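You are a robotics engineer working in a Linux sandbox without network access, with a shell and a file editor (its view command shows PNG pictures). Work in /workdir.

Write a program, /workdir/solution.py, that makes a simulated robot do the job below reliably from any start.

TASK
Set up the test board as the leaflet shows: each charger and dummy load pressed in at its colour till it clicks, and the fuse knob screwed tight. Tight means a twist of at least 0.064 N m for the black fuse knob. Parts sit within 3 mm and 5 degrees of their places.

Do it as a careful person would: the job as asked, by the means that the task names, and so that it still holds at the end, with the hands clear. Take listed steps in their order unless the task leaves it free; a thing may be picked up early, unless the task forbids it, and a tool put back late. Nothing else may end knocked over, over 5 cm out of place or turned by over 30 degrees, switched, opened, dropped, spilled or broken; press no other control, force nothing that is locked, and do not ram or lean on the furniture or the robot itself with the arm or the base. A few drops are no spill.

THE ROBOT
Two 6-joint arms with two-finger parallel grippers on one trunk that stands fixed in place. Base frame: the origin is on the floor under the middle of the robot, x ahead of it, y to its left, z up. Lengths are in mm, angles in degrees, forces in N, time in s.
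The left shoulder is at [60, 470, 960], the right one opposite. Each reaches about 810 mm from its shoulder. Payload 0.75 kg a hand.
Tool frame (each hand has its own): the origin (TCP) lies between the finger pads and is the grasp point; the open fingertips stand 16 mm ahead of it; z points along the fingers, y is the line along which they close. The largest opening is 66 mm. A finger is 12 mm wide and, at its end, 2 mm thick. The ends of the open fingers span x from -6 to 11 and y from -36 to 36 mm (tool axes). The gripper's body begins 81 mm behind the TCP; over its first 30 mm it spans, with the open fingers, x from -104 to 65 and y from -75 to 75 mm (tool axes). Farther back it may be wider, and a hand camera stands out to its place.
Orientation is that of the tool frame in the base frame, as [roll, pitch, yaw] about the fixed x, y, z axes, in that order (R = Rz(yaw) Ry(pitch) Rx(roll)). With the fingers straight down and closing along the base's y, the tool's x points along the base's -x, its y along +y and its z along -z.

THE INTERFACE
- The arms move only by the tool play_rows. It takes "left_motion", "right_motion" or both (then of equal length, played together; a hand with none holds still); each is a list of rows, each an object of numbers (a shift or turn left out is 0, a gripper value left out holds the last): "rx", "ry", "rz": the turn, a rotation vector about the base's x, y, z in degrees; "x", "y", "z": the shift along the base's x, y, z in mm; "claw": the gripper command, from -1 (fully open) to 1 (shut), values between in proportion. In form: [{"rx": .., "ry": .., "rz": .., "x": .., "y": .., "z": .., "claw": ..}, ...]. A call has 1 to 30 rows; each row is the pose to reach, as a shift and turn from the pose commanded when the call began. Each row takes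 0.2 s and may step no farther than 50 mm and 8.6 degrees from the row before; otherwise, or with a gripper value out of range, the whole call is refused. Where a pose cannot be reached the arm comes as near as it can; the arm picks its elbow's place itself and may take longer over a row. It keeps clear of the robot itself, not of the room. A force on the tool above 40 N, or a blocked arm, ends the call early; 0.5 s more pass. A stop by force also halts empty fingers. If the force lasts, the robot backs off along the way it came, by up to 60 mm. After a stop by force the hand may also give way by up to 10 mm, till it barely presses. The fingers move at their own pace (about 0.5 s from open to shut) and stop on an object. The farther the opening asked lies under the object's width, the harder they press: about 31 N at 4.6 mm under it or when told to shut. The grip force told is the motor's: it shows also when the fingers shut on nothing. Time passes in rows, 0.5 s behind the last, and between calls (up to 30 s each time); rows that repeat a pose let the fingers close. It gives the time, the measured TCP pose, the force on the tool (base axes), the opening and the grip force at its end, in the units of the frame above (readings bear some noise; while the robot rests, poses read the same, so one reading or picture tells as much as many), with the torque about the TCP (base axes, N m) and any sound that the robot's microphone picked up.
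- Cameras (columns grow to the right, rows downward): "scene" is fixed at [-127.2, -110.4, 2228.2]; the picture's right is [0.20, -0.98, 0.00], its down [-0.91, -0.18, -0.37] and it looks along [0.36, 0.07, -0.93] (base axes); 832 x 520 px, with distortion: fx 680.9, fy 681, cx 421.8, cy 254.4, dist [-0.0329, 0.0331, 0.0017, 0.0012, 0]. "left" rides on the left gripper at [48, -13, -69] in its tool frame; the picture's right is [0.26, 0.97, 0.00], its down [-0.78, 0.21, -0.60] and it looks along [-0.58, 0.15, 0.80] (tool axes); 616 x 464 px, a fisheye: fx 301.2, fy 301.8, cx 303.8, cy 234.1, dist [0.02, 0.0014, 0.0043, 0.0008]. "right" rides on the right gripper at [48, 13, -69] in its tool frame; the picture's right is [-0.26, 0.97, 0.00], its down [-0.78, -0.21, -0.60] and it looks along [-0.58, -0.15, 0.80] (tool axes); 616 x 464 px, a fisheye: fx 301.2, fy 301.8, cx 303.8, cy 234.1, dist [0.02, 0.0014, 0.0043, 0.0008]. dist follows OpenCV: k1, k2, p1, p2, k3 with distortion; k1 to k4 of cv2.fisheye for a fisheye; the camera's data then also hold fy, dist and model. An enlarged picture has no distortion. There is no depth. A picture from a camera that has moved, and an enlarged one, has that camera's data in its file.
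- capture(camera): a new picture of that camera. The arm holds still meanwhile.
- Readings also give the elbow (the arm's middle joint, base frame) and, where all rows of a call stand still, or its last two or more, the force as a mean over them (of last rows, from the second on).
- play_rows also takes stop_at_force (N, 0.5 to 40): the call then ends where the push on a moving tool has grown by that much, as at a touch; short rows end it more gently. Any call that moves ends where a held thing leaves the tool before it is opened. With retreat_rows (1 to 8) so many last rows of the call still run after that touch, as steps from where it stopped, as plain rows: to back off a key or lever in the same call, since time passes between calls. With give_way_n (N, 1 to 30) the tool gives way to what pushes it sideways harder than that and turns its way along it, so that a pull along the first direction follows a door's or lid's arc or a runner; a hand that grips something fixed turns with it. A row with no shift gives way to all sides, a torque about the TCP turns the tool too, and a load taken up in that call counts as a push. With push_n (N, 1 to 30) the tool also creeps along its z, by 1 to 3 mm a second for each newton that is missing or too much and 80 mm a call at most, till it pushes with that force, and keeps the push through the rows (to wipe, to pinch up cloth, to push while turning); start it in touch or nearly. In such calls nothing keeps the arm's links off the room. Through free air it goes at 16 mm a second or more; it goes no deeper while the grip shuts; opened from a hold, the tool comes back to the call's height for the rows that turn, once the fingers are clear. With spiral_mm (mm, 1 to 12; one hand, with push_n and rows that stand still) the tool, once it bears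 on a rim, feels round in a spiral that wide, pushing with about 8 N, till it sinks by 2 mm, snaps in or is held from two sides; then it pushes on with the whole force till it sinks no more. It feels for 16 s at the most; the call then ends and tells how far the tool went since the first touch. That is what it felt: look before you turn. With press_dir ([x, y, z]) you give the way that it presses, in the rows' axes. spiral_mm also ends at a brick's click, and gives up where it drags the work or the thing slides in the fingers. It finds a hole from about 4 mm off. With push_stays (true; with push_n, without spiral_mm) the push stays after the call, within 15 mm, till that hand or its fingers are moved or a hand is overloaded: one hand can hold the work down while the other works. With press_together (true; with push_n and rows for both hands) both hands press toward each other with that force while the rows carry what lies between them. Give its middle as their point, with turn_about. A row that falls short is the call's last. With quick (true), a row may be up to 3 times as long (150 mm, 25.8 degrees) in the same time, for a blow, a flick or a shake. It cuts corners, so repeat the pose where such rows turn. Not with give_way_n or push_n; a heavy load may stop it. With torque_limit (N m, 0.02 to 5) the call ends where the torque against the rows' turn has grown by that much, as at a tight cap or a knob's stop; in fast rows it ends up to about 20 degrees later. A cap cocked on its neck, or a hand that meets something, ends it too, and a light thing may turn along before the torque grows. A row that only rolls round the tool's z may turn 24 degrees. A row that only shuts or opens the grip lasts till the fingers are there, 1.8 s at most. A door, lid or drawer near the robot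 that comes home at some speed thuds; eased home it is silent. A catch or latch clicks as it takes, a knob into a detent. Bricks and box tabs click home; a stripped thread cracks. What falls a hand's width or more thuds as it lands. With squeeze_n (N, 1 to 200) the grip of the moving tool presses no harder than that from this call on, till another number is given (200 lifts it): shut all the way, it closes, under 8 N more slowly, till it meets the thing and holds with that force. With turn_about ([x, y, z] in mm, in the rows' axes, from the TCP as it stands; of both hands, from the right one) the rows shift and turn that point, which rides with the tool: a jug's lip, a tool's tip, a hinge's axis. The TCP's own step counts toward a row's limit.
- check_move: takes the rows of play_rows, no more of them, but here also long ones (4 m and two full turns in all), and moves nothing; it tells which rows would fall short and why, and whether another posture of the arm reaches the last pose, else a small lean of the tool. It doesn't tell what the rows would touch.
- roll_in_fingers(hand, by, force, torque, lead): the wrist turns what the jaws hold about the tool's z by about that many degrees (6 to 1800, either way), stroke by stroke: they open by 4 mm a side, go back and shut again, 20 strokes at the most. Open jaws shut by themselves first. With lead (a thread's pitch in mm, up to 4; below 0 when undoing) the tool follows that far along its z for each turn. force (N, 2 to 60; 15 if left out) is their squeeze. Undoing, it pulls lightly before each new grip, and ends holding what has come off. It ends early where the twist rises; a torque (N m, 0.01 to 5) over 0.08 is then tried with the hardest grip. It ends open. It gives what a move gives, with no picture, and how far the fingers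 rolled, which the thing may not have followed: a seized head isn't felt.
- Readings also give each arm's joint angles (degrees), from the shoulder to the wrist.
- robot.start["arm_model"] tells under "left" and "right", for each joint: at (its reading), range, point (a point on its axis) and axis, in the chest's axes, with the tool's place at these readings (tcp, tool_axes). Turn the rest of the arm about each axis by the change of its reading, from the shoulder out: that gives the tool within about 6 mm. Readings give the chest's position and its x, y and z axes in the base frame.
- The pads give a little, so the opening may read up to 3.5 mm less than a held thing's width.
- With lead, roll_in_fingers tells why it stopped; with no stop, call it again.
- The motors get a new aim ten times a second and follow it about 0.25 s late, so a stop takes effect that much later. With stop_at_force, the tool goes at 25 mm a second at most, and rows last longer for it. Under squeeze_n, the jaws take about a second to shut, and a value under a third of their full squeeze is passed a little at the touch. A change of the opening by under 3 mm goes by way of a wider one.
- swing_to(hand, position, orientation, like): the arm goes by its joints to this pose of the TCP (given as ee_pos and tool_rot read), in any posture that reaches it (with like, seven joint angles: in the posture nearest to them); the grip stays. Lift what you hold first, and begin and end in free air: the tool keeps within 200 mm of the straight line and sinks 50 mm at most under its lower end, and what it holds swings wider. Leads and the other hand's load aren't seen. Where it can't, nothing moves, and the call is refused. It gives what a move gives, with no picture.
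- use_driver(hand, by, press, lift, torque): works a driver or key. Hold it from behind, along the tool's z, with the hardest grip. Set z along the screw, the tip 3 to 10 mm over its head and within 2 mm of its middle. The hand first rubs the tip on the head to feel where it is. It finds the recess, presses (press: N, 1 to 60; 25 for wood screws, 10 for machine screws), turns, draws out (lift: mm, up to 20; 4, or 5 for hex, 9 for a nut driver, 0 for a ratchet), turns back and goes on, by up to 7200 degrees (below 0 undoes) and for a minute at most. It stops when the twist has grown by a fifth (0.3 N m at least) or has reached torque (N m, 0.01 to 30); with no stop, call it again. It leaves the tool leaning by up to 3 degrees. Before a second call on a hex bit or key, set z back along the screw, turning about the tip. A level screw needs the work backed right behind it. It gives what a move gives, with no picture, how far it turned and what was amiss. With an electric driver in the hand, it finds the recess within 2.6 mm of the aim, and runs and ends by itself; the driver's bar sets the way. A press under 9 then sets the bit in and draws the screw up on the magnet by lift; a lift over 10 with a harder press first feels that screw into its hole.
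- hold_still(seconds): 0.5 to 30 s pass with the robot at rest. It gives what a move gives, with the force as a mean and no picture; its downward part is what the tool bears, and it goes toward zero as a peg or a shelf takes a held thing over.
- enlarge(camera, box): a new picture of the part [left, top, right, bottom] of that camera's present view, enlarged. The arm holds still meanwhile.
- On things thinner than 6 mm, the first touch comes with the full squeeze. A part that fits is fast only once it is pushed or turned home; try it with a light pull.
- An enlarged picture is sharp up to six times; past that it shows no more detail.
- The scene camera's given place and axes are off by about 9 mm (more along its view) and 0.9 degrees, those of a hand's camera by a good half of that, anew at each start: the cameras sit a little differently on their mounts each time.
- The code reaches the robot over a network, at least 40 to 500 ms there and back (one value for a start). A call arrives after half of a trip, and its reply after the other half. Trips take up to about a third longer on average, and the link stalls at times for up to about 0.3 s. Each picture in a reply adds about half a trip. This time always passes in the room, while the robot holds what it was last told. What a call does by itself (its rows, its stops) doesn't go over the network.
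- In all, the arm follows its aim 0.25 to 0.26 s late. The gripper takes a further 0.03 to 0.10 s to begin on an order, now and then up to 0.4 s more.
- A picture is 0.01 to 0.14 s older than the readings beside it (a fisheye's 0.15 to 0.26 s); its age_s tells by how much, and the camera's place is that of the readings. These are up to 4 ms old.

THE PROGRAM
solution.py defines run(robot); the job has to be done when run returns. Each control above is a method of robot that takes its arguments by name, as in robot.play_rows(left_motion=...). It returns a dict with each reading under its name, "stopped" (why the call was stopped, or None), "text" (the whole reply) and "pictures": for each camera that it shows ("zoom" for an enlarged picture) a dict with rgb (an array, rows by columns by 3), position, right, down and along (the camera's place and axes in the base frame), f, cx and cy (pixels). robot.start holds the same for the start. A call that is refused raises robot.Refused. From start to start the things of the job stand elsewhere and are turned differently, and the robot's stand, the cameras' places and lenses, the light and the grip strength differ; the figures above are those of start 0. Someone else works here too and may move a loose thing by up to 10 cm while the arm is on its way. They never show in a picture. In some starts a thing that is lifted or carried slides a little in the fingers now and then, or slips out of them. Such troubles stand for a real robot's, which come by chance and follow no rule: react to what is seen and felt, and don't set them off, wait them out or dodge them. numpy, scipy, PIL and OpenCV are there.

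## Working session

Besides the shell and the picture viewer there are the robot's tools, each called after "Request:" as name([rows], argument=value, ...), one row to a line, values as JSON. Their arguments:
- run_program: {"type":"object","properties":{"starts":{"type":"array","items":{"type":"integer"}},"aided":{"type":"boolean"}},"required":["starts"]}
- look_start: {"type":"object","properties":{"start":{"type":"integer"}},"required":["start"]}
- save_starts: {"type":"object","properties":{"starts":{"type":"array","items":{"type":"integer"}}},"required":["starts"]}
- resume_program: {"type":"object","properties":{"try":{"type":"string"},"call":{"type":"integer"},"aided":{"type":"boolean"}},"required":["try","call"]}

Start 0 reads:
time_s: 0.0
left_ee_pos: [334.6, 442.9, 1051.5]
left_tool_rot: [179.9, -1.1, -180.0]
left_ft_force: [1.0, -0.8, 0.2]
left_ft_torque: [0.0, -0.01, 0.03]
left_gripper_width: 66.1
left_grip_force: 0.0
left_joint angles: [5.6, -15.0, 0.0, 107.6, 0.1, 88.4, 5.5]
left_elbow: [40.7, 474.1, 1267.0]
right_ee_pos: [402.7, -582.2, 967.1]
right_tool_rot: [179.5, -1.5, 179.9]
right_ft_force: [0.3, -0.5, 0.3]
right_ft_torque: [0.01, 0.0, 0.0]
right_gripper_width: 65.7
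right_grip_force: 0.0
right_joint angles: [-18.1, 3.9, 0.0, 103.3, 0.0, 74.5, -18.0]
right_elbow: [135.5, -495.5, 1256.3]
chest position: [-0.0, 0.1, 959.9]
chest axes: [[1.0, 0.0, 0.0], [0.0, 1.0, 0.0], [0.0, 0.0, 1.0]]
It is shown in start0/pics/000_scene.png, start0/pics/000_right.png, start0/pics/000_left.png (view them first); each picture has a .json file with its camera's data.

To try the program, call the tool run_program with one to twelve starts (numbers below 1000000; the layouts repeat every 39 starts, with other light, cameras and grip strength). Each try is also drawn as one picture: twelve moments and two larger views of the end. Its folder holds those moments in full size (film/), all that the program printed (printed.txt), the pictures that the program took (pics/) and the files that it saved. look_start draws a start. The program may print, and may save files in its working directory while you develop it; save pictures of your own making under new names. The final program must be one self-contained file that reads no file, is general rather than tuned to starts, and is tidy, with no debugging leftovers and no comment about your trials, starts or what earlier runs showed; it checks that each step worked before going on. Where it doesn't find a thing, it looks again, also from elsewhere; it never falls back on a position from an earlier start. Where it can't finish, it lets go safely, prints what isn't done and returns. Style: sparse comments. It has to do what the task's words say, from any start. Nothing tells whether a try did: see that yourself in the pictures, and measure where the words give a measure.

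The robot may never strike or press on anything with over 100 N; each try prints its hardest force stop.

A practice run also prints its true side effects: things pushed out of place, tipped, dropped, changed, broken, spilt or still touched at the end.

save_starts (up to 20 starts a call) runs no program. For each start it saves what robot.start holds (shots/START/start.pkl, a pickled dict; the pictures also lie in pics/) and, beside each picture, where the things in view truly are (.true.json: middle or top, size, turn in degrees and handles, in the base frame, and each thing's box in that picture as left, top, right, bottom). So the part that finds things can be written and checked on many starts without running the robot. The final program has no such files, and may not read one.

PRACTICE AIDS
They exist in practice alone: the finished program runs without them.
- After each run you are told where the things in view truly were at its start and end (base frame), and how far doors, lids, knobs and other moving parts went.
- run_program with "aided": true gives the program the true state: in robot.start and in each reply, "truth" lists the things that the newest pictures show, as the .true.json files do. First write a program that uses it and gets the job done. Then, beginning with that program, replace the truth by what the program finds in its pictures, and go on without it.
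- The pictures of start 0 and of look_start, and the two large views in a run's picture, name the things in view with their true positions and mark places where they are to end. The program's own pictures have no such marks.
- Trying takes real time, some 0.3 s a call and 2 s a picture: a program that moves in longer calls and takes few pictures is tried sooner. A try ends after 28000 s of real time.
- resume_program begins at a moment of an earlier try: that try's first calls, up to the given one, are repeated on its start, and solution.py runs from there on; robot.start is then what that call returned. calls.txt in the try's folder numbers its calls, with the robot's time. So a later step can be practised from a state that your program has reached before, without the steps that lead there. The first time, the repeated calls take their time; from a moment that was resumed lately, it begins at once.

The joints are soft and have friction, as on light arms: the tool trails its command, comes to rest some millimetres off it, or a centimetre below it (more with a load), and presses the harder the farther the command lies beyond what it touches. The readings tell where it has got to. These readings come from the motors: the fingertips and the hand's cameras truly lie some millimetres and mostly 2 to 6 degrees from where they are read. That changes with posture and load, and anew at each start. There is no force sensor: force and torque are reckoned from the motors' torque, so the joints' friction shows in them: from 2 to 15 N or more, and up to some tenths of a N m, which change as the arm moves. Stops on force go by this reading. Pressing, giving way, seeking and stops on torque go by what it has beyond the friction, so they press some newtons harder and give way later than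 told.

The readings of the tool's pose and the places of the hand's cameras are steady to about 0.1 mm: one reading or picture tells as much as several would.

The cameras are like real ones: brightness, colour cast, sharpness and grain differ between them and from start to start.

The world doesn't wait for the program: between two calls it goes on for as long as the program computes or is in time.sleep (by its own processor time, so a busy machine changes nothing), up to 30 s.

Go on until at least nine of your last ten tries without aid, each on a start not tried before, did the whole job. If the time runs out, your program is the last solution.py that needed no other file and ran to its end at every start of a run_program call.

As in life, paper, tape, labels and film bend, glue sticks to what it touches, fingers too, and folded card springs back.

```bash
cd /workdir; ls -laR . | head -50; cat start0/pics/*.json; nproc; free -g; python3 -c "import cv2, scipy, numpy; print(cv2.__version__, scipy.__version__, numpy.__version__)"
```

```text
.:
total 16
drwxr-xr-x  4 agent agent 4096 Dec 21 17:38 .
drwxr-xr-x 22 root  root  4096 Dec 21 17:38 ..
drwxr-xr-x  2 agent agent 4096 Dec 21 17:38 pics
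drwxr-xr-x  3 agent agent 4096 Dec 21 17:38 start0

./pics:
total 8
drwxr-xr-x 2 agent agent 4096 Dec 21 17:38 .
drwxr-xr-x 4 agent agent 4096 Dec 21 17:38 ..

./start0:
total 12
drwxr-xr-x 3 agent agent 4096 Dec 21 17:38 .
drwxr-xr-x 4 agent agent 4096 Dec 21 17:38 ..
drwxr-xr-x 2 agent agent 4096 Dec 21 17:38 pics

./start0/pics:
total 1192
drwxr-xr-x 2 agent agent   4096 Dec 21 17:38 .
drwxr-xr-x 3 agent agent   4096 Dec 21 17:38 ..
-rw-r--r-- 1 agent agent    268 Jan  1  1970 000_left.json
-rw-r--r-- 1 agent agent 349850 Jan  1  1970 000_left.png
-rw-r--r-- 1 agent agent    271 Jan  1  1970 000_right.json
-rw-r--r-- 1 agent agent 297973 Jan  1  1970 000_right.png
-rw-r--r-- 1 agent agent    274 Jan  1  1970 000_scene.json
-rw-r--r-- 1 agent agent 548526 Jan  1  1970 000_scene.png
{"position": [287.7, 431.3, 1121.1], "right": [-0.2546, 0.967, 0.0047], "down": [0.7875, 0.2045, 0.5814], "along": [0.5613, 0.1516, -0.8136], "f": 301.2, "cx": 303.8, "cy": 234.1, "fy": 301.8, "dist": [0.02, 0.0014, 0.0043, 0.0008], "model": "fisheye", "age_s": 0.221}{"position": [357.1, -570.2, 1036.8], "right": [0.2596, 0.9657, 0.0005], "down": [0.7905, -0.2128, 0.5743], "along": [0.5547, -0.1486, -0.8186], "f": 301.2, "cx": 303.8, "cy": 234.1, "fy": 301.8, "dist": [0.02, 0.0014, 0.0043, 0.0008], "model": "fisheye", "age_s": 0.158}{"position": [-127.2, -110.4, 2228.2], "right": [0.1984, -0.9801, 0.0], "down": [-0.9116, -0.1845, -0.3673], "along": [0.36, 0.0729, -0.9301], "f": 680.9, "cx": 421.8, "cy": 254.4, "fy": 681.0, "dist": [-0.0329, 0.0331, 0.0017, 0.0012, 0], "model": "radial", "age_s": 0.062}2
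               total        used        free      shared  buff/cache   available
Mem:               3           0           3           0           0           3
Swap:              0           0           0
4.12.0 1.16.1 2.3.5
```

View /workdir/start0/pics/000_scene.png

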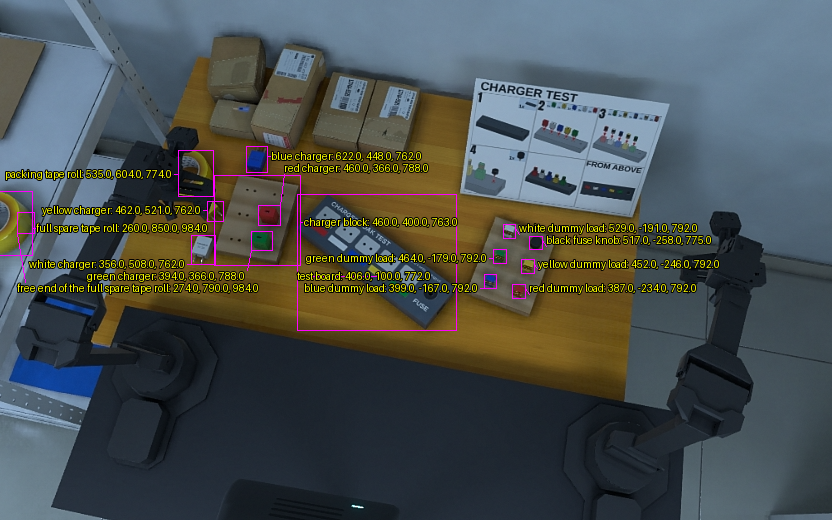

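View /workdir/start0/pics/000_right.png

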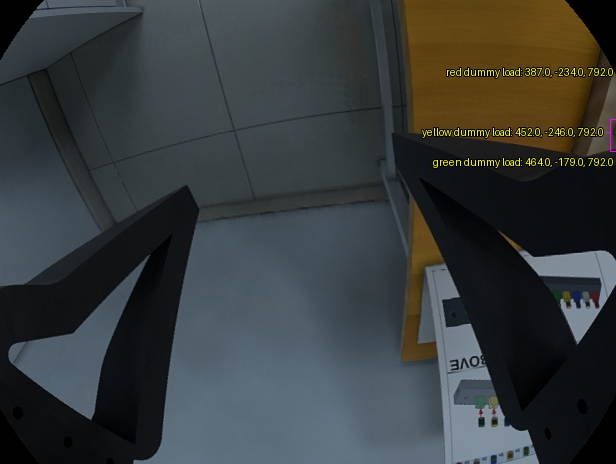

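View /workdir/start0/pics/000_left.png

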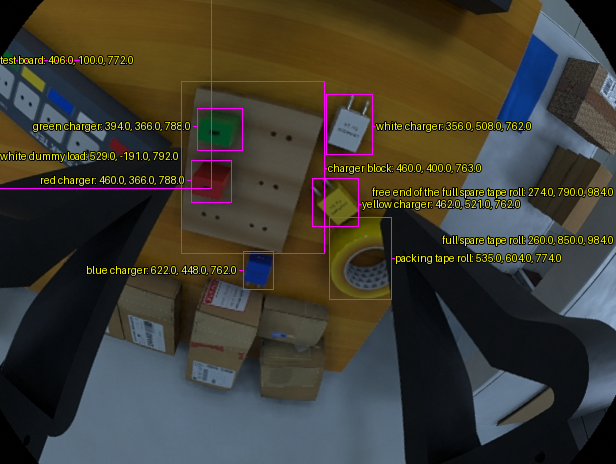

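Request:
save_starts(starts=[0,1,2,3,4,5,6,7,8,9,10,11,12,13,14,15,16,17,18,19])

```text
shots/0: start.pkl, pics/000_scene.true.json, pics/000_right.true.json, pics/000_left.true.json
shots/1: start.pkl, pics/000_scene.true.json, pics/000_right.true.json, pics/000_left.true.json
shots/2: start.pkl, pics/000_scene.true.json, pics/000_right.true.json, pics/000_left.true.json
shots/3: start.pkl, pics/000_scene.true.json, pics/000_right.true.json, pics/000_left.true.json
shots/4: start.pkl, pics/000_scene.true.json, pics/000_right.true.json, pics/000_left.true.json
shots/5: start.pkl, pics/000_scene.true.json, pics/000_right.true.json, pics/000_left.true.json
shots/6: start.pkl, pics/000_scene.true.json, pics/000_right.true.json, pics/000_left.true.json
shots/7: start.pkl, pics/000_scene.true.json, pics/000_right.true.json, pics/000_left.true.json
shots/8: start.pkl, pics/000_scene.true.json, pics/000_right.true.json, pics/000_left.true.json
shots/9: start.pkl, pics/000_scene.true.json, pics/000_right.true.json, pics/000_left.true.json
shots/10: start.pkl, pics/000_scene.true.json, pics/000_right.true.json, pics/000_left.true.json
shots/11: start.pkl, pics/000_scene.true.json, pics/000_right.true.json, pics/000_left.true.json
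shots/12: start.pkl, pics/000_scene.true.json, pics/000_right.true.json, pics/000_left.true.json
shots/13: start.pkl, pics/000_scene.true.json, pics/000_right.true.json, pics/000_left.true.json
shots/14: start.pkl, pics/000_scene.true.json, pics/000_right.true.json, pics/000_left.true.json
shots/15: start.pkl, pics/000_scene.true.json, pics/000_right.true.json, pics/000_left.true.json
shots/16: start.pkl, pics/000_scene.true.json, pics/000_right.true.json, pics/000_left.true.json
shots/17: start.pkl, pics/000_scene.true.json, pics/000_right.true.json, pics/000_left.true.json
shots/18: start.pkl, pics/000_scene.true.json, pics/000_right.true.json, pics/000_left.true.json
shots/19: start.pkl, pics/000_scene.true.json, pics/000_right.true.json, pics/000_left.true.json
```

Request:
look_start(start=1)

```text
time_s: 0.0
left_ee_pos: [361.4, 210.0, 1033.9]
left_tool_rot: [179.2, -0.9, 179.8]
left_ft_force: [0.2, 0.7, -0.2]
left_ft_torque: [-0.04, 0.0, -0.01]
left_gripper_width: 65.8
left_grip_force: 0.2
left_joint angles: [40.8, 8.4, 0.0, 84.3, 0.0, 88.5, 40.6]
left_elbow: [134.0, 402.8, 1246.7]
right_ee_pos: [335.0, -110.3, 1006.5]
right_tool_rot: [-178.9, -0.9, -179.8]
right_ft_force: [1.0, 0.1, -1.0]
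right_ft_torque: [0.06, -0.01, 0.0]
right_gripper_width: 66.2
right_grip_force: 0.0
right_joint angles: [52.6, 19.9, 0.0, 73.1, 0.1, 88.4, 52.3]
right_elbow: [158.1, -342.9, 1221.4]
chest position: [0.1, -0.1, 959.9]
chest axes: [[1.0, -0.0002, 0.0], [0.0002, 1.0, 0.0], [0.0, 0.0, 1.0]]
pictures: runs/002_start1/pics/000_scene.png, runs/002_start1/pics/000_right.png, runs/002_start1/pics/000_left.png
```

Request:
save_starts(starts=[20,21,22,23,24,25,26,27,28,29,30,31,32,33,34,35,36,37,38,39])

```text
shots/20: start.pkl, pics/000_scene.true.json, pics/000_right.true.json, pics/000_left.true.json
shots/21: start.pkl, pics/000_scene.true.json, pics/000_right.true.json, pics/000_left.true.json
shots/22: start.pkl, pics/000_scene.true.json, pics/000_right.true.json, pics/000_left.true.json
shots/23: start.pkl, pics/000_scene.true.json, pics/000_right.true.json, pics/000_left.true.json
shots/24: start.pkl, pics/000_scene.true.json, pics/000_right.true.json, pics/000_left.true.json
shots/25: start.pkl, pics/000_scene.true.json, pics/000_right.true.json, pics/000_left.true.json
shots/26: start.pkl, pics/000_scene.true.json, pics/000_right.true.json, pics/000_left.true.json
shots/27: start.pkl, pics/000_scene.true.json, pics/000_right.true.json, pics/000_left.true.json
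shots/28: start.pkl, pics/000_scene.true.json, pics/000_right.true.json, pics/000_left.true.json
shots/29: start.pkl, pics/000_scene.true.json, pics/000_right.true.json, pics/000_left.true.json
shots/30: start.pkl, pics/000_scene.true.json, pics/000_right.true.json, pics/000_left.true.json
shots/31: start.pkl, pics/000_scene.true.json, pics/000_right.true.json, pics/000_left.true.json
shots/32: start.pkl, pics/000_scene.true.json, pics/000_right.true.json, pics/000_left.true.json
shots/33: start.pkl, pics/000_scene.true.json, pics/000_right.true.json, pics/000_left.true.json
shots/34: start.pkl, pics/000_scene.true.json, pics/000_right.true.json, pics/000_left.true.json
shots/35: start.pkl, pics/000_scene.true.json, pics/000_right.true.json, pics/000_left.true.json
shots/36: start.pkl, pics/000_scene.true.json, pics/000_right.true.json, pics/000_left.true.json
shots/37: start.pkl, pics/000_scene.true.json, pics/000_right.true.json, pics/000_left.true.json
shots/38: start.pkl, pics/000_scene.true.json, pics/000_right.true.json, pics/000_left.true.json
shots/39: start.pkl, pics/000_scene.true.json, pics/000_right.true.json, pics/000_left.true.json
```

```bash
cd /workdir; ls -R shots/0 runs; cat shots/0/pics/000_scene.true.json; python3 -c "
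import pickle
d=pickle.load(open('shots/0/start.pkl','rb'))
for k,v in d.items():
    if k=='pictures':
        for c,p in v.items(): print(c,{a:(b if a!='rgb' else b.shape) for a,b in p.items()})
    else: print(k,repr(v))
"
```

```text
runs:
002_start1

runs/002_start1:
pics

runs/002_start1/pics:
000_left.json
000_left.png
000_right.json
000_right.png
000_scene.json
000_scene.png

shots/0:
pics
start.pkl

shots/0/pics:
000_left.json
000_left.png
000_left.true.json
000_right.json
000_right.png
000_right.true.json
000_scene.json
000_scene.png
000_scene.true.json
{"time_s": 0.0, "things": [{"name": "test board", "centre": [406.0, 100.0, 772.0], "size": [380.0, 110.0, 45.0], "yaw": -117.0, "tilt": 0, "foot_top_z": [750.0, 795.0], "box": [297, 194, 456, 330]}, {"name": "red charger", "centre": [460.0, 366.0, 788.0], "size": [36.0, 24.0, 63.0], "yaw": -90.0, "tilt": 0, "foot_top_z": [757.0, 820.0], "box": [258, 205, 280, 225]}, {"name": "red dummy load", "centre": [387.0, -234.0, 792.0], "size": [22.0, 14.0, 44.0], "yaw": -101.0, "tilt": 0, "foot_top_z": [769.0, 814.0], "box": [512, 284, 525, 298]}, {"name": "white charger", "centre": [356.0, 508.0, 762.0], "size": [36.0, 24.0, 63.0], "yaw": 87.0, "tilt": 90, "foot_top_z": [750.0, 774.0], "box": [191, 235, 215, 264]}, {"name": "white dummy load", "centre": [529.0, -191.0, 792.0], "size": [22.0, 14.0, 44.0], "yaw": -101.0, "tilt": 0, "foot_top_z": [769.0, 814.0], "box": [503, 224, 515, 238]}, {"name": "blue charger", "centre": [622.0, 448.0, 762.0], "size": [36.0, 24.0, 63.0], "yaw": 88.0, "tilt": 90, "foot_top_z": [750.0, 774.0], "box": [246, 146, 267, 172]}, {"name": "blue dummy load", "centre": [399.0, -167.0, 792.0], "size": [22.0, 14.0, 44.0], "yaw": -101.0, "tilt": 0, "foot_top_z": [769.0, 814.0], "box": [484, 274, 496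, 288]}, {"name": "yellow charger", "centre": [462.0, 521.0, 762.0], "size": [36.0, 24.0, 63.0], "yaw": 148.0, "tilt": 90, "foot_top_z": [750.0, 774.0], "box": [207, 201, 223, 221]}, {"name": "yellow dummy load", "centre": [452.0, -246.0, 792.0], "size": [22.0, 14.0, 44.0], "yaw": -101.0, "tilt": 0, "foot_top_z": [769.0, 814.0], "box": [521, 259, 534, 273]}, {"name": "green charger", "centre": [394.0, 366.0, 788.0], "size": [36.0, 24.0, 63.0], "yaw": -90.0, "tilt": 0, "foot_top_z": [757.0, 820.0], "box": [251, 231, 272, 250]}, {"name": "green dummy load", "centre": [464.0, -179.0, 792.0], "size": [22.0, 14.0, 44.0], "yaw": -101.0, "tilt": 0, "foot_top_z": [769.0, 814.0], "box": [493, 249, 506, 263]}, {"name": "black fuse knob", "centre": [517.0, -258.0, 775.0], "size": [26.0, 26.0, 37.0], "yaw": -101.0, "tilt": 0, "foot_top_z": [757.0, 794.0], "box": [529, 236, 542, 249]}, {"name": "charger block", "centre": [460.0, 400.0, 763.0], "size": [150.0, 200.0, 26.0], "yaw": -90.0, "tilt": 0, "foot_top_z": [750.0, 776.0], "box": [214, 175, 300, 265]}, {"name": "free end of the full spare tape roll", "centre": [274.0, 790.0, 984.0], "moves": "turns", "axis": [0.0, 0.0, -1.0], "pivot": [260.0, 790.0, 984.0], "now": 0.0, "shut_open": [-10.0, 178.0], "box": [17, 212, 34, 233]}, {"name": "packing tape roll", "centre": [535.0, 604.0, 774.0], "size": [120.0, 120.0, 48.0], "yaw": -77.0, "tilt": 0, "foot_top_z": [750.0, 798.0], "box": [178, 150, 213, 196]}, {"name": "full spare tape roll", "centre": [260.0, 850.0, 984.0], "size": [120.0, 120.0, 48.0], "yaw": -90.0, "tilt": 0, "foot_top_z": [960.0, 1008.0], "box": [-7, 191, 32, 255]}]}stopped None
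text 'time_s: 0.0\nleft_ee_pos: [334.6, 442.9, 1051.5]\nleft_tool_rot: [179.9, -1.1, -180.0]\nleft_ft_force: [1.0, -0.8, 0.2]\nleft_ft_torque: [0.0, -0.01, 0.03]\nleft_gripper_width: 66.1\nleft_grip_force: 0.0\nleft_joint angles: [5.6, -15.0, 0.0, 107.6, 0.1, 88.4, 5.5]\nleft_elbow: [40.7, 474.1, 1267.0]\nright_ee_pos: [402.7, -582.2, 967.1]\nright_tool_rot: [179.5, -1.5, 179.9]\nright_ft_force: [0.3, -0.5, 0.3]\nright_ft_torque: [0.01, 0.0, 0.0]\nright_gripper_width: 65.7\nright_grip_force: 0.0\nright_joint angles: [-18.1, 3.9, 0.0, 103.3, 0.0, 74.5, -18.0]\nright_elbow: [135.5, -495.5, 1256.3]\nchest position: [-0.0, 0.1, 959.9]\nchest axes: [[1.0, 0.0, 0.0], [0.0, 1.0, 0.0], [0.0, 0.0, 1.0]]'
time_s 0.0
left_ee_pos [334.6, 442.9, 1051.5]
left_tool_rot [179.9, -1.1, -180.0]
left_ft_force [1.0, -0.8, 0.2]
left_ft_torque [0.0, -0.01, 0.03]
left_gripper_width 66.1
left_grip_force 0.0
left_joint angles [5.6, -15.0, 0.0, 107.6, 0.1, 88.4, 5.5]
left_elbow [40.7, 474.1, 1267.0]
right_ee_pos [402.7, -582.2, 967.1]
right_tool_rot [179.5, -1.5, 179.9]
right_ft_force [0.3, -0.5, 0.3]
right_ft_torque [0.01, 0.0, 0.0]
right_gripper_width 65.7
right_grip_force 0.0
right_joint angles [-18.1, 3.9, 0.0, 103.3, 0.0, 74.5, -18.0]
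right_elbow [135.5, -495.5, 1256.3]
chest position [-0.0, 0.1, 959.9]
chest axes [[1.0, 0.0, 0.0], [0.0, 1.0, 0.0], [0.0, 0.0, 1.0]]
scene {'position': array([-127.2, -110.4, 2228.2]), 'right': array([ 0.1984, -0.9801,  0.    ]), 'down': array([-0.9116, -0.1845, -0.3673]), 'along': array([ 0.36  ,  0.0729, -0.9301]), 'f': 680.9, 'cx': 421.8, 'cy': 254.4, 'fy': 681.0, 'dist': array([-0.0329,  0.0331,  0.0017,  0.0012,  0.    ]), 'model': 'radial', 'age_s': 0.062, 'rgb': (520, 832, 3)}
right {'position': array([ 357.1, -570.2, 1036.8]), 'right': array([2.596e-01, 9.657e-01, 5.000e-04]), 'down': array([ 0.7905, -0.2128,  0.5743]), 'along': array([ 0.5547, -0.1486, -0.8186]), 'f': 301.2, 'cx': 303.8, 'cy': 234.1, 'fy': 301.8, 'dist': array([0.02  , 0.0014, 0.0043, 0.0008]), 'model': 'fisheye', 'age_s': 0.158, 'rgb': (464, 616, 3)}
left {'position': array([ 287.7,  431.3, 1121.1]), 'right': array([-0.2546,  0.967 ,  0.0047]), 'down': array([0.7875, 0.2045, 0.5814]), 'along': array([ 0.5613,  0.1516, -0.8136]), 'f': 301.2, 'cx': 303.8, 'cy': 234.1, 'fy': 301.8, 'dist': array([0.02  , 0.0014, 0.0043, 0.0008]), 'model': 'fisheye', 'age_s': 0.221, 'rgb': (464, 616, 3)}
arm_model {'left': {'at': [5.58, -14.95, 0.0, 107.63, 0.06, 88.44, 5.52], 'range': [[-175.0, 175.0], [-104.0, 70.0], [0.0, 0.0], [2.0, 178.0], [-175.0, 175.0], [-105.0, 126.0], [-175.0, 175.0]], 'point': [[60.0, 470.0, -48.0], [60.0, 470.0, 0.0], [60.0, 470.0, 0.0], [40.2, 471.9, 305.2], [239.1, 452.5, 295.9], [338.5, 442.8, 291.2], [336.4, 442.9, 186.5]], 'axis': [[0.0, 0.0, -1.0], [0.0972, 0.9953, 0.0], [0.0, 0.0, 0.0], [0.0972, 0.9953, 0.0], [-0.9942, 0.0971, 0.0466], [0.0972, 0.9953, -0.001], [0.0194, -0.0009, 0.9998]], 'slides': [False, False, False, False, False, False, False], 'tcp': [334.7, 443.0, 91.5], 'tool_axes':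 [[-0.9998, 0.0002, 0.0186], [0.0003, 1.0, 0.0009], [-0.0186, 0.0009, -0.9998]]}, 'right': {'at': [-18.11, 3.86, 0.0, 103.27, 0.02, 74.47, -18.01], 'range': [[-175.0, 175.0], [-104.0, 70.0], [0.0, 0.0], [2.0, 178.0], [-175.0, 175.0], [-105.0, 126.0], [-175.0, 175.0]], 'point': [[60.0, -470.0, -48.1], [60.0, -470.0, 0.0], [60.0, -470.0, 0.0], [135.7, -494.8, 295.3], [317.3, -554.2, 236.4], [408.2, -583.9, 206.9], [405.4, -582.9, 102.2]], 'axis': [[0.0, 0.0, 1.0], [0.3108, 0.9505, 0.0], [0.0, 0.0, 0.0], [0.3108, 0.9505, 0.0], [0.9083, -0.297, -0.2946], [0.3109, 0.9504, 0.0003], [-0.0266, 0.009, -0.9996]], 'slides': [False, False, False, False, False, False, False], 'tcp': [402.9, -582.1, 7.2], 'tool_axes': [[-0.9997, 0.0024, 0.0258], [0.0027, 1.0, 0.0089], [-0.0258, 0.009, -0.9996]]}}
```

View /workdir/runs/002_start1/pics/000_scene.png

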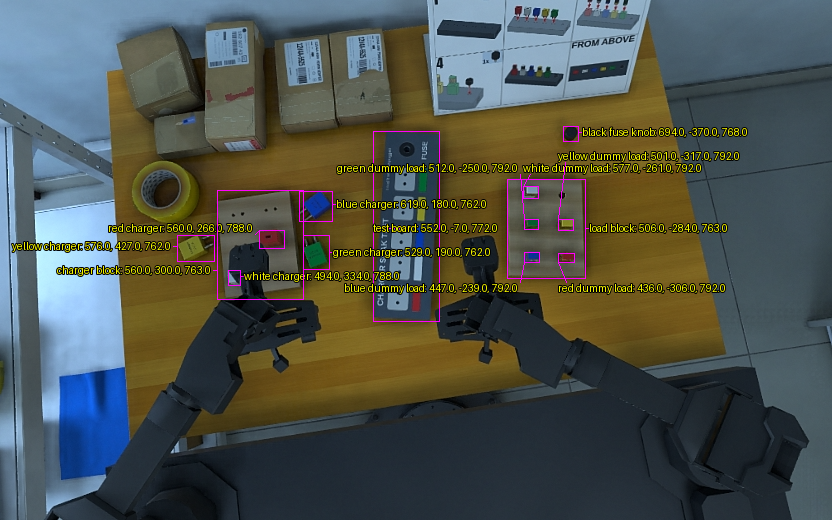

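```bash
cd /workdir; python3 -c "
import json,pickle
for s in range(40):
    T={}
    for c in ['scene','left','right']:
        for t in json.load(open(f'shots/{s}/pics/000_{c}.true.json'))['things']: T[t['name']]=t
    print('--',s, ' | '.join(f\"{n.replace(' charger','C').replace(' dummy load','L')} {tuple(int(v) for v in t['centre'])} y{int(t.get('yaw',0))} t{t.get('tilt')}\" for n,t in sorted(T.items()) if 'spare' not in n and 'dummy' not in n))
    print('     loads:', [(n.split()[0],t['tilt'],int(t['centre'][2]),int(t['yaw'])) for n,t in T.items() if 'dummy' in n])
"

```

```text
-- 0 black fuse knob (517, -258, 775) y-101 t0 | blueC (622, 448, 762) y88 t90 | charger block (460, 400, 763) y-90 t0 | greenC (394, 366, 788) y-90 t0 | packing tape roll (535, 604, 774) y-77 t0 | redC (460, 366, 788) y-90 t0 | test board (406, 100, 772) y-117 t0 | whiteC (356, 508, 762) y87 t90 | yellowC (462, 521, 762) y148 t90
     loads: [('red', 0, 792, -101), ('white', 0, 792, -101), ('blue', 0, 792, -101), ('yellow', 0, 792, -101), ('green', 0, 792, -101)]
-- 1 black fuse knob (694, -370, 768) y-166 t0 | blueC (619, 180, 762) y29 t90 | charger block (560, 300, 763) y-90 t0 | greenC (529, 190, 762) y-77 t90 | load block (506, -284, 763) y-99 t0 | redC (560, 266, 788) y-90 t0 | test board (552, -7, 772) y-12 t0 | whiteC (494, 334, 788) y-90 t0 | yellowC (576, 427, 762) y-162 t90
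     loads: [('red', 0, 792, -99), ('white', 0, 792, -99), ('blue', 0, 792, -99), ('yellow', 0, 792, -99), ('green', 0, 792, -99)]
-- 2 black fuse knob (565, -347, 769) y133 t0 | blueC (582, 329, 772) y-115 t56 | charger block (460, 350, 763) y-90 t0 | greenC (394, 316, 788) y-90 t0 | load block (419, -274, 763) y-92 t0 | packing tape roll (550, 503, 774) y-88 t0 | redC (460, 316, 788) y-90 t0 | small flat box lid (713, 481, 784) y0 tNone | test board (405, 38, 772) y-131 t0 | whiteC (394, 384, 788) y-90 t0 | yellowC (442, 491, 762) y8 t90
     loads: [('red', 0, 792, -92), ('white', 0, 792, -92), ('blue', 0, 792, -92), ('yellow', 0, 792, -92), ('green', 0, 792, -92)]
-- 3 black fuse knob (703, -240, 769) y119 t0 | blueC (711, 217, 762) y-15 t90 | charger block (560, 300, 763) y-90 t0 | greenC (395, 222, 762) y-106 t90 | load block (507, -344, 763) y-82 t0 | packing tape roll (680, 507, 774) y-82 t0 | redC (560, 266, 788) y-90 t0 | test board (524, 17, 772) y157 t0 | whiteC (478, 405, 762) y-94 t90 | yellowC (562, 401, 762) y-74 t90
     loads: [('red', 0, 792, -82), ('white', 0, 792, -82), ('blue', 0, 792, -82), ('yellow', 0, 792, -82), ('green', 0, 792, -82)]
-- 4 black fuse knob (705, -369, 769) y167 t0 | blueC (712, 218, 762) y169 t90 | charger block (601, 343, 763) y-89 t0 | greenC (535, 307, 788) y-89 t0 | load block (550, -290, 763) y-95 t0 | redC (601, 309, 788) y-89 t0 | test board (618, 36, 772) y16 t0 | whiteC (579, 455, 762) y85 t90 | yellowC (600, 377, 788) y-89 t0
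     loads: [('red', 0, 792, -95), ('white', 0, 792, -95), ('blue', 0, 792, -95), ('yellow', 0, 792, -95), ('green', 0, 792, -95)]
-- 5 black fuse knob (653, -290, 769) y-142 t0 | blueC (633, 229, 762) y-128 t90 | charger block (510, 350, 763) y-90 t0 | greenC (446, 236, 762) y-6 t90 | load block (479, -242, 763) y-77 t0 | redC (514, 220, 768) y62 t90 | test board (511, 68, 772) y-173 t0 | whiteC (419, 497, 762) y0 t90 | yellowC (561, 460, 762) y172 t90
     loads: [('red', 0, 792, -77), ('white', 0, 792, -77), ('blue', 0, 792, -77), ('yellow', 0, 792, -77), ('green', 0, 792, -77)]
-- 6 black fuse knob (612, -334, 775) y-121 t0 | blueC (710, 305, 762) y25 t90 | charger block (560, 300, 763) y-90 t0 | greenC (494, 266, 788) y-90 t0 | load block (573, -271, 763) y-121 t0 | redC (560, 266, 788) y-90 t0 | test board (534, -16, 772) y-160 t0 | whiteC (500, 402, 762) y-53 t90 | yellowC (560, 334, 788) y-90 t0
     loads: [('red', 0, 792, -121), ('white', 0, 792, -121), ('blue', 0, 792, -121), ('yellow', 0, 792, -121), ('green', 0, 792, -121)]
-- 7 black fuse knob (538, -274, 775) y-103 t0 | blueC (605, 279, 762) y-155 t90 | charger block (506, 416, 763) y-87 t0 | greenC (442, 379, 788) y-87 t0 | load block (481, -226, 763) y-103 t0 | packing tape roll (595, 590, 774) y-89 t0 | redC (508, 382, 788) y-87 t0 | test board (470, 137, 772) y-1 t0 | whiteC (449, 513, 762) y-117 t90 | yellowC (504, 450, 788) y-87 t0
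     loads: [('red', 0, 792, -103), ('white', 0, 792, -103), ('blue', 0, 792, -103), ('yellow', 0, 792, -103), ('green', 0, 792, -103)]
-- 8 black fuse knob (586, -128, 769) y18 t0 | blueC (601, 363, 762) y23 t90 | charger block (460, 400, 763) y-90 t0 | greenC (394, 366, 788) y-90 t0 | load block (409, -202, 763) y-94 t0 | packing tape roll (551, 586, 774) y-87 t0 | redC (459, 267, 762) y154 t90 | small flat box lid (713, 531, 784) y0 tNone | test board (414, 79, 772) y-28 t0 | whiteC (394, 434, 788) y-90 t0 | yellowC (374, 541, 762) y42 t90
     loads: [('red', 0, 792, -94), ('white', 0, 792, -94), ('blue', 0, 792, -94), ('yellow', 0, 792, -94), ('green', 0, 792, -94)]
-- 9 black fuse knob (632, -192, 769) y-179 t0 | blueC (593, 212, 762) y178 t90 | charger block (510, 350, 763) y-90 t0 | greenC (422, 252, 762) y-88 t90 | load block (466, -273, 763) y-113 t0 | redC (510, 316, 788) y-90 t0 | test board (469, 61, 772) y152 t0 | whiteC (444, 384, 788) y-90 t0 | yellowC (473, 482, 762) y111 t90
     loads: [('red', 0, 792, -113), ('white', 0, 792, -113), ('blue', 0, 792, -113), ('yellow', 0, 792, -113), ('green', 0, 792, -113)]
-- 10 black fuse knob (695, -356, 769) y133 t0 | blueC (635, 175, 762) y131 t90 | charger block (560, 300, 763) y-90 t0 | greenC (494, 266, 788) y-90 t0 | load block (555, -309, 763) y-90 t0 | redC (560, 266, 788) y-90 t0 | test board (520, -13, 772) y-84 t0 | whiteC (423, 453, 762) y165 t90 | yellowC (560, 334, 788) y-90 t0
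     loads: [('red', 0, 792, -90), ('white', 0, 792, -90), ('blue', 0, 792, -90), ('yellow', 0, 792, -90), ('green', 0, 792, -90)]
-- 11 black fuse knob (621, -283, 769) y-124 t0 | blueC (676, 326, 762) y102 t90 | charger block (510, 300, 763) y-90 t0 | greenC (444, 266, 788) y-90 t0 | load block (494, -322, 763) y-91 t0 | redC (510, 266, 788) y-90 t0 | test board (518, -5, 772) y-78 t0 | whiteC (469, 463, 762) y160 t90 | yellowC (525, 409, 762) y-89 t90
     loads: [('red', 0, 792, -91), ('white', 0, 792, -91), ('blue', 0, 792, -91), ('yellow', 0, 792, -91), ('green', 0, 792, -91)]
-- 12 black fuse knob (635, -170, 769) y93 t0 | blueC (601, 223, 762) y-75 t90 | charger block (510, 350, 763) y-90 t0 | greenC (355, 234, 762) y130 t90 | load block (478, -270, 763) y-95 t0 | redC (510, 316, 788) y-90 t0 | test board (460, 79, 772) y-174 t0 | whiteC (444, 384, 788) y-90 t0 | yellowC (510, 384, 788) y-90 t0
     loads: [('red', 0, 792, -95), ('white', 0, 792, -95), ('blue', 0, 792, -95), ('yellow', 0, 792, -95), ('green', 0, 792, -95)]
-- 13 black fuse knob (650, -318, 768) y93 t0 | blueC (639, 307, 762) y-1 t90 | charger block (510, 300, 763) y-90 t0 | greenC (444, 266, 788) y-90 t0 | load block (503, -345, 763) y-79 t0 | redC (510, 266, 788) y-90 t0 | test board (473, -2, 772) y-70 t0 | whiteC (433, 394, 762) y89 t90 | yellowC (474, 471, 762) y-12 t90
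     loads: [('red', 0, 792, -79), ('white', 0, 792, -79), ('yellow', 0, 792, -79), ('green', 0, 792, -79)]
-- 14 black fuse knob (686, -346, 769) y-55 t0 | blueC (719, 276, 762) y-92 t90 | charger block (560, 300, 763) y-90 t0 | greenC (494, 266, 788) y-90 t0 | load block (470, -337, 763) y-91 t0 | redC (560, 266, 788) y-90 t0 | test board (566, -2, 772) y68 t0 | whiteC (404, 279, 762) y-85 t90 | yellowC (481, 435, 762) y112 t90
     loads: [('red', 0, 792, -91), ('white', 0, 792, -91), ('blue', 0, 792, -91), ('yellow', 0, 792, -91), ('green', 0, 792, -91)]
-- 15 black fuse knob (729, -360, 763) y65 t90 | blueC (707, 241, 762) y120 t90 | charger block (560, 300, 763) y-90 t0 | greenC (494, 266, 788) y-90 t0 | redC (540, 148, 762) y135 t90 | test board (547, 21, 772) y25 t0 | whiteC (494, 451, 762) y-89 t90 | yellowC (658, 403, 762) y-100 t90
     loads: [('red', 0, 792, -98), ('white', 0, 792, -98), ('blue', 0, 792, -98), ('yellow', 0, 792, -98), ('green', 0, 792, -98)]
-- 16 black fuse knob (651, -224, 769) y27 t0 | blueC (657, 291, 762) y-160 t90 | charger block (510, 350, 763) y-90 t0 | greenC (444, 316, 788) y-90 t0 | load block (483, -242, 763) y-108 t0 | redC (513, 230, 762) y-123 t90 | test board (522, 20, 772) y-176 t0 | whiteC (354, 395, 762) y-34 t90 | yellowC (510, 384, 788) y-90 t0
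     loads: [('red', 0, 792, -108), ('white', 0, 792, -108), ('blue', 0, 792, -108), ('yellow', 0, 792, -108), ('green', 0, 792, -108)]
-- 17 black fuse knob (681, -203, 769) y-100 t0 | blueC (574, 200, 762) y-92 t90 | charger block (560, 300, 763) y-90 t0 | greenC (494, 266, 788) y-90 t0 | load block (509, -320, 763) y-76 t0 | redC (560, 266, 788) y-90 t0 | test board (504, -15, 772) y-144 t0 | whiteC (463, 462, 762) y51 t90 | yellowC (572, 424, 762) y-124 t90
     loads: [('red', 0, 792, -76), ('white', 0, 792, -76), ('blue', 0, 792, -76), ('yellow', 0, 792, -76), ('green', 0, 792, -76)]
-- 18 black fuse knob (682, -250, 768) y-44 t0 | blueC (712, 241, 762) y120 t90 | charger block (552, 277, 763) y-96 t0 | greenC (482, 250, 788) y-96 t0 | load block (506, -285, 763) y-86 t0 | redC (548, 243, 788) y-96 t0 | test board (518, -14, 772) y32 t0 | whiteC (501, 443, 762) y-123 t90 | yellowC (555, 311, 788) y-96 t0
     loads: [('red', 0, 792, -86), ('white', 0, 792, -86), ('blue', 0, 792, -86), ('yellow', 0, 792, -86), ('green', 0, 792, -86)]
-- 19 black fuse knob (602, -225, 769) y109 t0 | blueC (622, 170, 762) y14 t90 | charger block (448, 370, 763) y-90 t0 | greenC (367, 182, 762) y-15 t90 | load block (434, -256, 763) y-113 t0 | packing tape roll (564, 567, 774) y-85 t0 | redC (444, 239, 762) y17 t90 | small flat box lid (713, 481, 784) y0 tNone | test board (448, 23, 772) y178 t0 | whiteC (382, 404, 788) y-90 t0 | yellowC (448, 404, 788) y-90 t0
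     loads: [('red', 0, 792, -113), ('white', 0, 792, -113), ('blue', 0, 792, -113), ('yellow', 0, 792, -113), ('green', 0, 792, -113)]
-- 20 black fuse knob (702, -252, 769) y114 t0 | blueC (627, 186, 762) y62 t90 | charger block (560, 300, 763) y-90 t0 | greenC (494, 266, 788) y-90 t0 | load block (531, -348, 763) y-83 t0 | redC (560, 266, 788) y-90 t0 | test board (512, 1, 772) y12 t0 | whiteC (505, 440, 762) y-91 t90 | yellowC (599, 424, 762) y3 t90
     loads: [('red', 0, 792, -83), ('white', 0, 792, -83), ('blue', 0, 792, -83), ('yellow', 0, 792, -83), ('green', 0, 792, -83)]
-- 21 black fuse knob (711, -283, 763) y-93 t90 | blueC (626, 266, 788) y-90 t0 | charger block (560, 300, 763) y-90 t0 | greenC (494, 266, 788) y-90 t0 | load block (555, -323, 763) y-70 t0 | redC (560, 266, 788) y-90 t0 | test board (568, 98, 772) y164 t0 | whiteC (387, 404, 762) y117 t90 | yellowC (498, 453, 762) y128 t90
     loads: [('red', 0, 792, -70), ('white', 0, 792, -70), ('blue', 0, 792, -70), ('yellow', 0, 792, -70), ('green', 0, 792, -70)]
-- 22 black fuse knob (629, -253, 768) y-14 t0 | blueC (660, 222, 762) y-76 t90 | charger block (502, 307, 763) y-95 t0 | greenC (433, 279, 788) y-95 t0 | load block (493, -255, 763) y-80 t0 | packing tape roll (619, 508, 774) y-108 t0 | redC (499, 273, 788) y-95 t0 | test board (449, 91, 772) y-175 t0 | whiteC (440, 347, 788) y-95 t0 | yellowC (505, 341, 788) y-95 t0
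     loads: [('red', 0, 792, -80), ('white', 0, 792, -80), ('blue', 0, 792, -80), ('yellow', 0, 792, -80), ('green', 0, 792, -80)]
-- 23 black fuse knob (636, -284, 775) y-59 t0 | blueC (618, 184, 762) y-167 t90 | charger block (560, 300, 763) y-90 t0 | greenC (474, 198, 762) y79 t90 | redC (560, 266, 788) y-90 t0 | test board (521, 22, 772) y28 t0 | whiteC (392, 288, 762) y104 t90 | yellowC (515, 469, 762) y70 t90
     loads: [('red', 0, 792, -59), ('white', 0, 792, -59), ('blue', 0, 792, -59), ('yellow', 0, 792, -59), ('green', 0, 792, -59)]
-- 24 black fuse knob (569, -314, 775) y-59 t0 | blueC (674, 292, 762) y-170 t90 | charger block (495, 330, 763) y-91 t0 | greenC (454, 194, 762) y117 t90 | load block (495, -318, 763) y-59 t0 | redC (547, 196, 762) y97 t90 | test board (445, -26, 772) y-143 t0 | whiteC (429, 365, 788) y-91 t0 | yellowC (495, 364, 788) y-91 t0
     loads: [('red', 0, 792, -59), ('white', 0, 792, -59), ('blue', 0, 792, -59), ('yellow', 0, 792, -59), ('green', 0, 792, -59)]
-- 25 black fuse knob (628, -358, 769) y21 t0 | blueC (550, 186, 762) y14 t90 | charger block (494, 324, 763) y-99 t0 | greenC (423, 301, 788) y-99 t0 | load block (479, -347, 763) y-118 t0 | redC (465, 193, 762) y-55 t90 | test board (459, -42, 772) y-149 t0 | whiteC (434, 369, 788) y-99 t0 | yellowC (499, 358, 788) y-99 t0
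     loads: [('red', 0, 792, -118), ('white', 0, 792, -118), ('blue', 0, 792, -118), ('yellow', 0, 792, -118), ('green', 0, 792, -118)]
-- 26 black fuse knob (748, -274, 769) y-156 t0 | blueC (763, 301, 762) y2 t90 | charger block (610, 350, 763) y-90 t0 | greenC (544, 316, 788) y-90 t0 | load block (577, -276, 763) y-112 t0 | redC (610, 316, 788) y-90 t0 | test board (595, 68, 772) y50 t0 | whiteC (455, 385, 762) y-87 t90 | yellowC (541, 461, 762) y57 t90
     loads: [('red', 0, 792, -112), ('white', 0, 792, -112), ('blue', 0, 792, -112), ('yellow', 0, 792, -112), ('green', 0, 792, -112)]
-- 27 black fuse knob (553, -294, 775) y-74 t0 | blueC (694, 294, 768) y-174 t90 | charger block (508, 335, 763) y-89 t0 | greenC (443, 300, 788) y-89 t0 | load block (480, -280, 763) y-74 t0 | packing tape roll (585, 536, 774) y-102 t0 | redC (509, 301, 788) y-89 t0 | test board (494, 92, 772) y147 t0 | whiteC (365, 430, 762) y-91 t90 | yellowC (473, 485, 762) y178 t90
     loads: [('red', 0, 792, -74), ('white', 0, 792, -74), ('blue', 0, 792, -74), ('yellow', 0, 792, -74), ('green', 0, 792, -74)]
-- 28 black fuse knob (618, -283, 775) y-84 t0 | blueC (624, 261, 788) y-91 t0 | charger block (559, 297, 763) y-91 t0 | greenC (492, 264, 788) y-91 t0 | load block (549, -255, 763) y-84 t0 | redC (558, 263, 788) y-91 t0 | test board (569, 16, 772) y-144 t0 | whiteC (486, 454, 762) y101 t90 | yellowC (527, 398, 762) y104 t90
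     loads: [('red', 0, 792, -84), ('white', 0, 792, -84), ('blue', 0, 792, -84), ('yellow', 0, 792, -84), ('green', 0, 792, -84)]
-- 29 black fuse knob (541, -352, 775) y-109 t0 | blueC (607, 417, 762) y-10 t90 | charger block (510, 300, 763) y-90 t0 | greenC (444, 266, 788) y-90 t0 | load block (490, -299, 763) y-109 t0 | redC (510, 266, 788) y-90 t0 | test board (503, 34, 772) y-136 t0 | whiteC (423, 423, 762) y-30 t90 | yellowC (499, 420, 762) y-98 t90
     loads: [('red', 0, 792, -109), ('white', 0, 792, -109), ('blue', 0, 792, -109), ('yellow', 0, 792, -109), ('green', 0, 792, -109)]
-- 30 black fuse knob (682, -324, 769) y-143 t0 | blueC (706, 264, 762) y144 t90 | charger block (547, 297, 763) y-89 t0 | greenC (481, 262, 788) y-89 t0 | load block (499, -339, 763) y-81 t0 | packing tape roll (678, 476, 774) y-95 t0 | redC (547, 263, 788) y-89 t0 | test board (523, -5, 772) y-87 t0 | whiteC (497, 408, 762) y-5 t90 | yellowC (517, 456, 762) y-97 t90
     loads: [('red', 0, 792, -81), ('white', 0, 792, -81), ('blue', 0, 792, -81), ('yellow', 0, 792, -81), ('green', 0, 792, -81)]
-- 31 black fuse knob (636, -281, 769) y-142 t0 | blueC (657, 269, 762) y58 t90 | charger block (482, 358, 763) y-87 t0 | greenC (423, 233, 762) y5 t90 | load block (465, -273, 763) y-68 t0 | redC (533, 215, 762) y130 t90 | test board (475, 58, 772) y177 t0 | whiteC (446, 487, 762) y6 t90 | yellowC (480, 392, 788) y-87 t0
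     loads: [('red', 0, 792, -68), ('white', 0, 792, -68), ('blue', 0, 792, -68), ('yellow', 0, 792, -68), ('green', 0, 792, -68)]
-- 32 black fuse knob (595, -245, 769) y143 t0 | blueC (536, 195, 762) y-166 t90 | charger block (460, 350, 763) y-90 t0 | greenC (346, 215, 762) y123 t90 | load block (453, -272, 763) y-86 t0 | redC (433, 226, 762) y60 t90 | test board (434, -1, 772) y37 t0 | whiteC (291, 313, 762) y118 t90 | yellowC (460, 384, 788) y-90 t0
     loads: [('red', 0, 792, -86), ('white', 0, 792, -86), ('blue', 0, 792, -86), ('yellow', 0, 792, -86), ('green', 0, 792, -86)]
-- 33 black fuse knob (693, -341, 769) y89 t0 | blueC (729, 275, 762) y67 t90 | charger block (554, 282, 763) y-87 t0 | greenC (490, 245, 788) y-87 t0 | load block (535, -279, 763) y-74 t0 | redC (556, 248, 788) y-87 t0 | test board (519, 2, 772) y-174 t0 | whiteC (486, 313, 788) y-87 t0 | yellowC (541, 432, 762) y-150 t90
     loads: [('red', 0, 792, -74), ('white', 0, 792, -74), ('blue', 0, 792, -74), ('yellow', 0, 792, -74), ('green', 0, 792, -74)]
-- 34 black fuse knob (624, -298, 775) y-59 t0 | blueC (712, 159, 762) y-141 t90 | charger block (556, 318, 763) y-95 t0 | greenC (480, 182, 762) y137 t90 | load block (550, -302, 763) y-59 t0 | redC (588, 181, 762) y-58 t90 | test board (503, -28, 772) y173 t0 | whiteC (493, 358, 788) y-95 t0 | yellowC (559, 352, 788) y-95 t0
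     loads: [('red', 0, 792, -59), ('white', 0, 792, -59), ('blue', 0, 792, -59), ('yellow', 0, 792, -59), ('green', 0, 792, -59)]
-- 35 black fuse knob (577, -297, 769) y1 t0 | blueC (554, 205, 781) y-144 t0 | charger block (460, 300, 763) y-90 t0 | greenC (394, 266, 788) y-90 t0 | load block (425, -320, 763) y-124 t0 | redC (460, 266, 788) y-90 t0 | test board (406, -8, 772) y145 t0 | whiteC (418, 444, 762) y117 t90 | yellowC (460, 334, 788) y-90 t0
     loads: [('red', 0, 792, -124), ('white', 0, 792, -124), ('blue', 0, 792, -124), ('yellow', 0, 792, -124), ('green', 0, 792, -124)]
-- 36 black fuse knob (630, -242, 768) y104 t0 | blueC (608, 149, 762) y-53 t90 | charger block (492, 309, 763) y-89 t0 | greenC (416, 152, 762) y-36 t90 | load block (481, -350, 763) y-94 t0 | redC (496, 172, 762) y-148 t90 | test board (464, -50, 772) y148 t0 | whiteC (426, 342, 788) y-89 t0 | yellowC (492, 343, 788) y-89 t0
     loads: [('red', 0, 792, -94), ('white', 0, 792, -94), ('blue', 0, 792, -94), ('yellow', 0, 792, -94), ('green', 0, 792, -94)]
-- 37 black fuse knob (640, -178, 769) y-14 t0 | blueC (549, 271, 788) y-104 t0 | charger block (493, 320, 763) y-104 t0 | greenC (421, 303, 788) y-104 t0 | load block (462, -284, 763) y-58 t0 | packing tape roll (637, 553, 774) y-89 t0 | redC (485, 287, 788) y-104 t0 | test board (461, 92, 772) y164 t0 | whiteC (437, 369, 788) y-104 t0 | yellowC (433, 451, 762) y-28 t90
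     loads: [('red', 0, 792, -58), ('white', 0, 792, -58), ('blue', 0, 792, -58), ('yellow', 0, 792, -58), ('green', 0, 792, -58)]
-- 38 black fuse knob (710, -252, 763) y53 t90 | blueC (716, 309, 762) y60 t90 | charger block (560, 300, 763) y-90 t0 | greenC (494, 266, 788) y-90 t0 | load block (542, -317, 763) y-55 t0 | redC (560, 266, 788) y-90 t0 | test board (502, 77, 772) y159 t0 | whiteC (494, 424, 762) y22 t90 | yellowC (570, 398, 762) y-104 t90
     loads: [('red', 0, 792, -55), ('white', 0, 792, -55), ('blue', 0, 792, -55), ('yellow', 0, 792, -55), ('green', 0, 792, -55)]
-- 39 black fuse knob (517, -258, 775) y-101 t0 | blueC (622, 448, 762) y88 t90 | charger block (460, 400, 763) y-90 t0 | greenC (394, 366, 788) y-90 t0 | load block (458, -212, 763) y-101 t0 | packing tape roll (535, 604, 774) y-77 t0 | redC (460, 366, 788) y-90 t0 | test board (406, 100, 772) y-117 t0 | whiteC (356, 508, 762) y87 t90 | yellowC (462, 521, 762) y148 t90
     loads: [('red', 0, 792, -101), ('white', 0, 792, -101), ('blue', 0, 792, -101), ('yellow', 0, 792, -101), ('green', 0, 792, -101)]
```

```bash
cd /workdir; mkdir -p v; python3 -c "
import cv2,numpy as np
for k in range(0,40,8):
    ims=[cv2.imread(f'shots/{s}/pics/000_scene.png') for s in range(k,k+8)]
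    for s,i in zip(range(k,k+8),ims): cv2.putText(i,str(s),(5,30),0,1,(0,0,255),2)
    cv2.imwrite(f'v/m{k}.png',np.vstack([np.hstack(ims[i:i+2]) for i in range(0,8,2)]))
"

```

```text
(no output)
```

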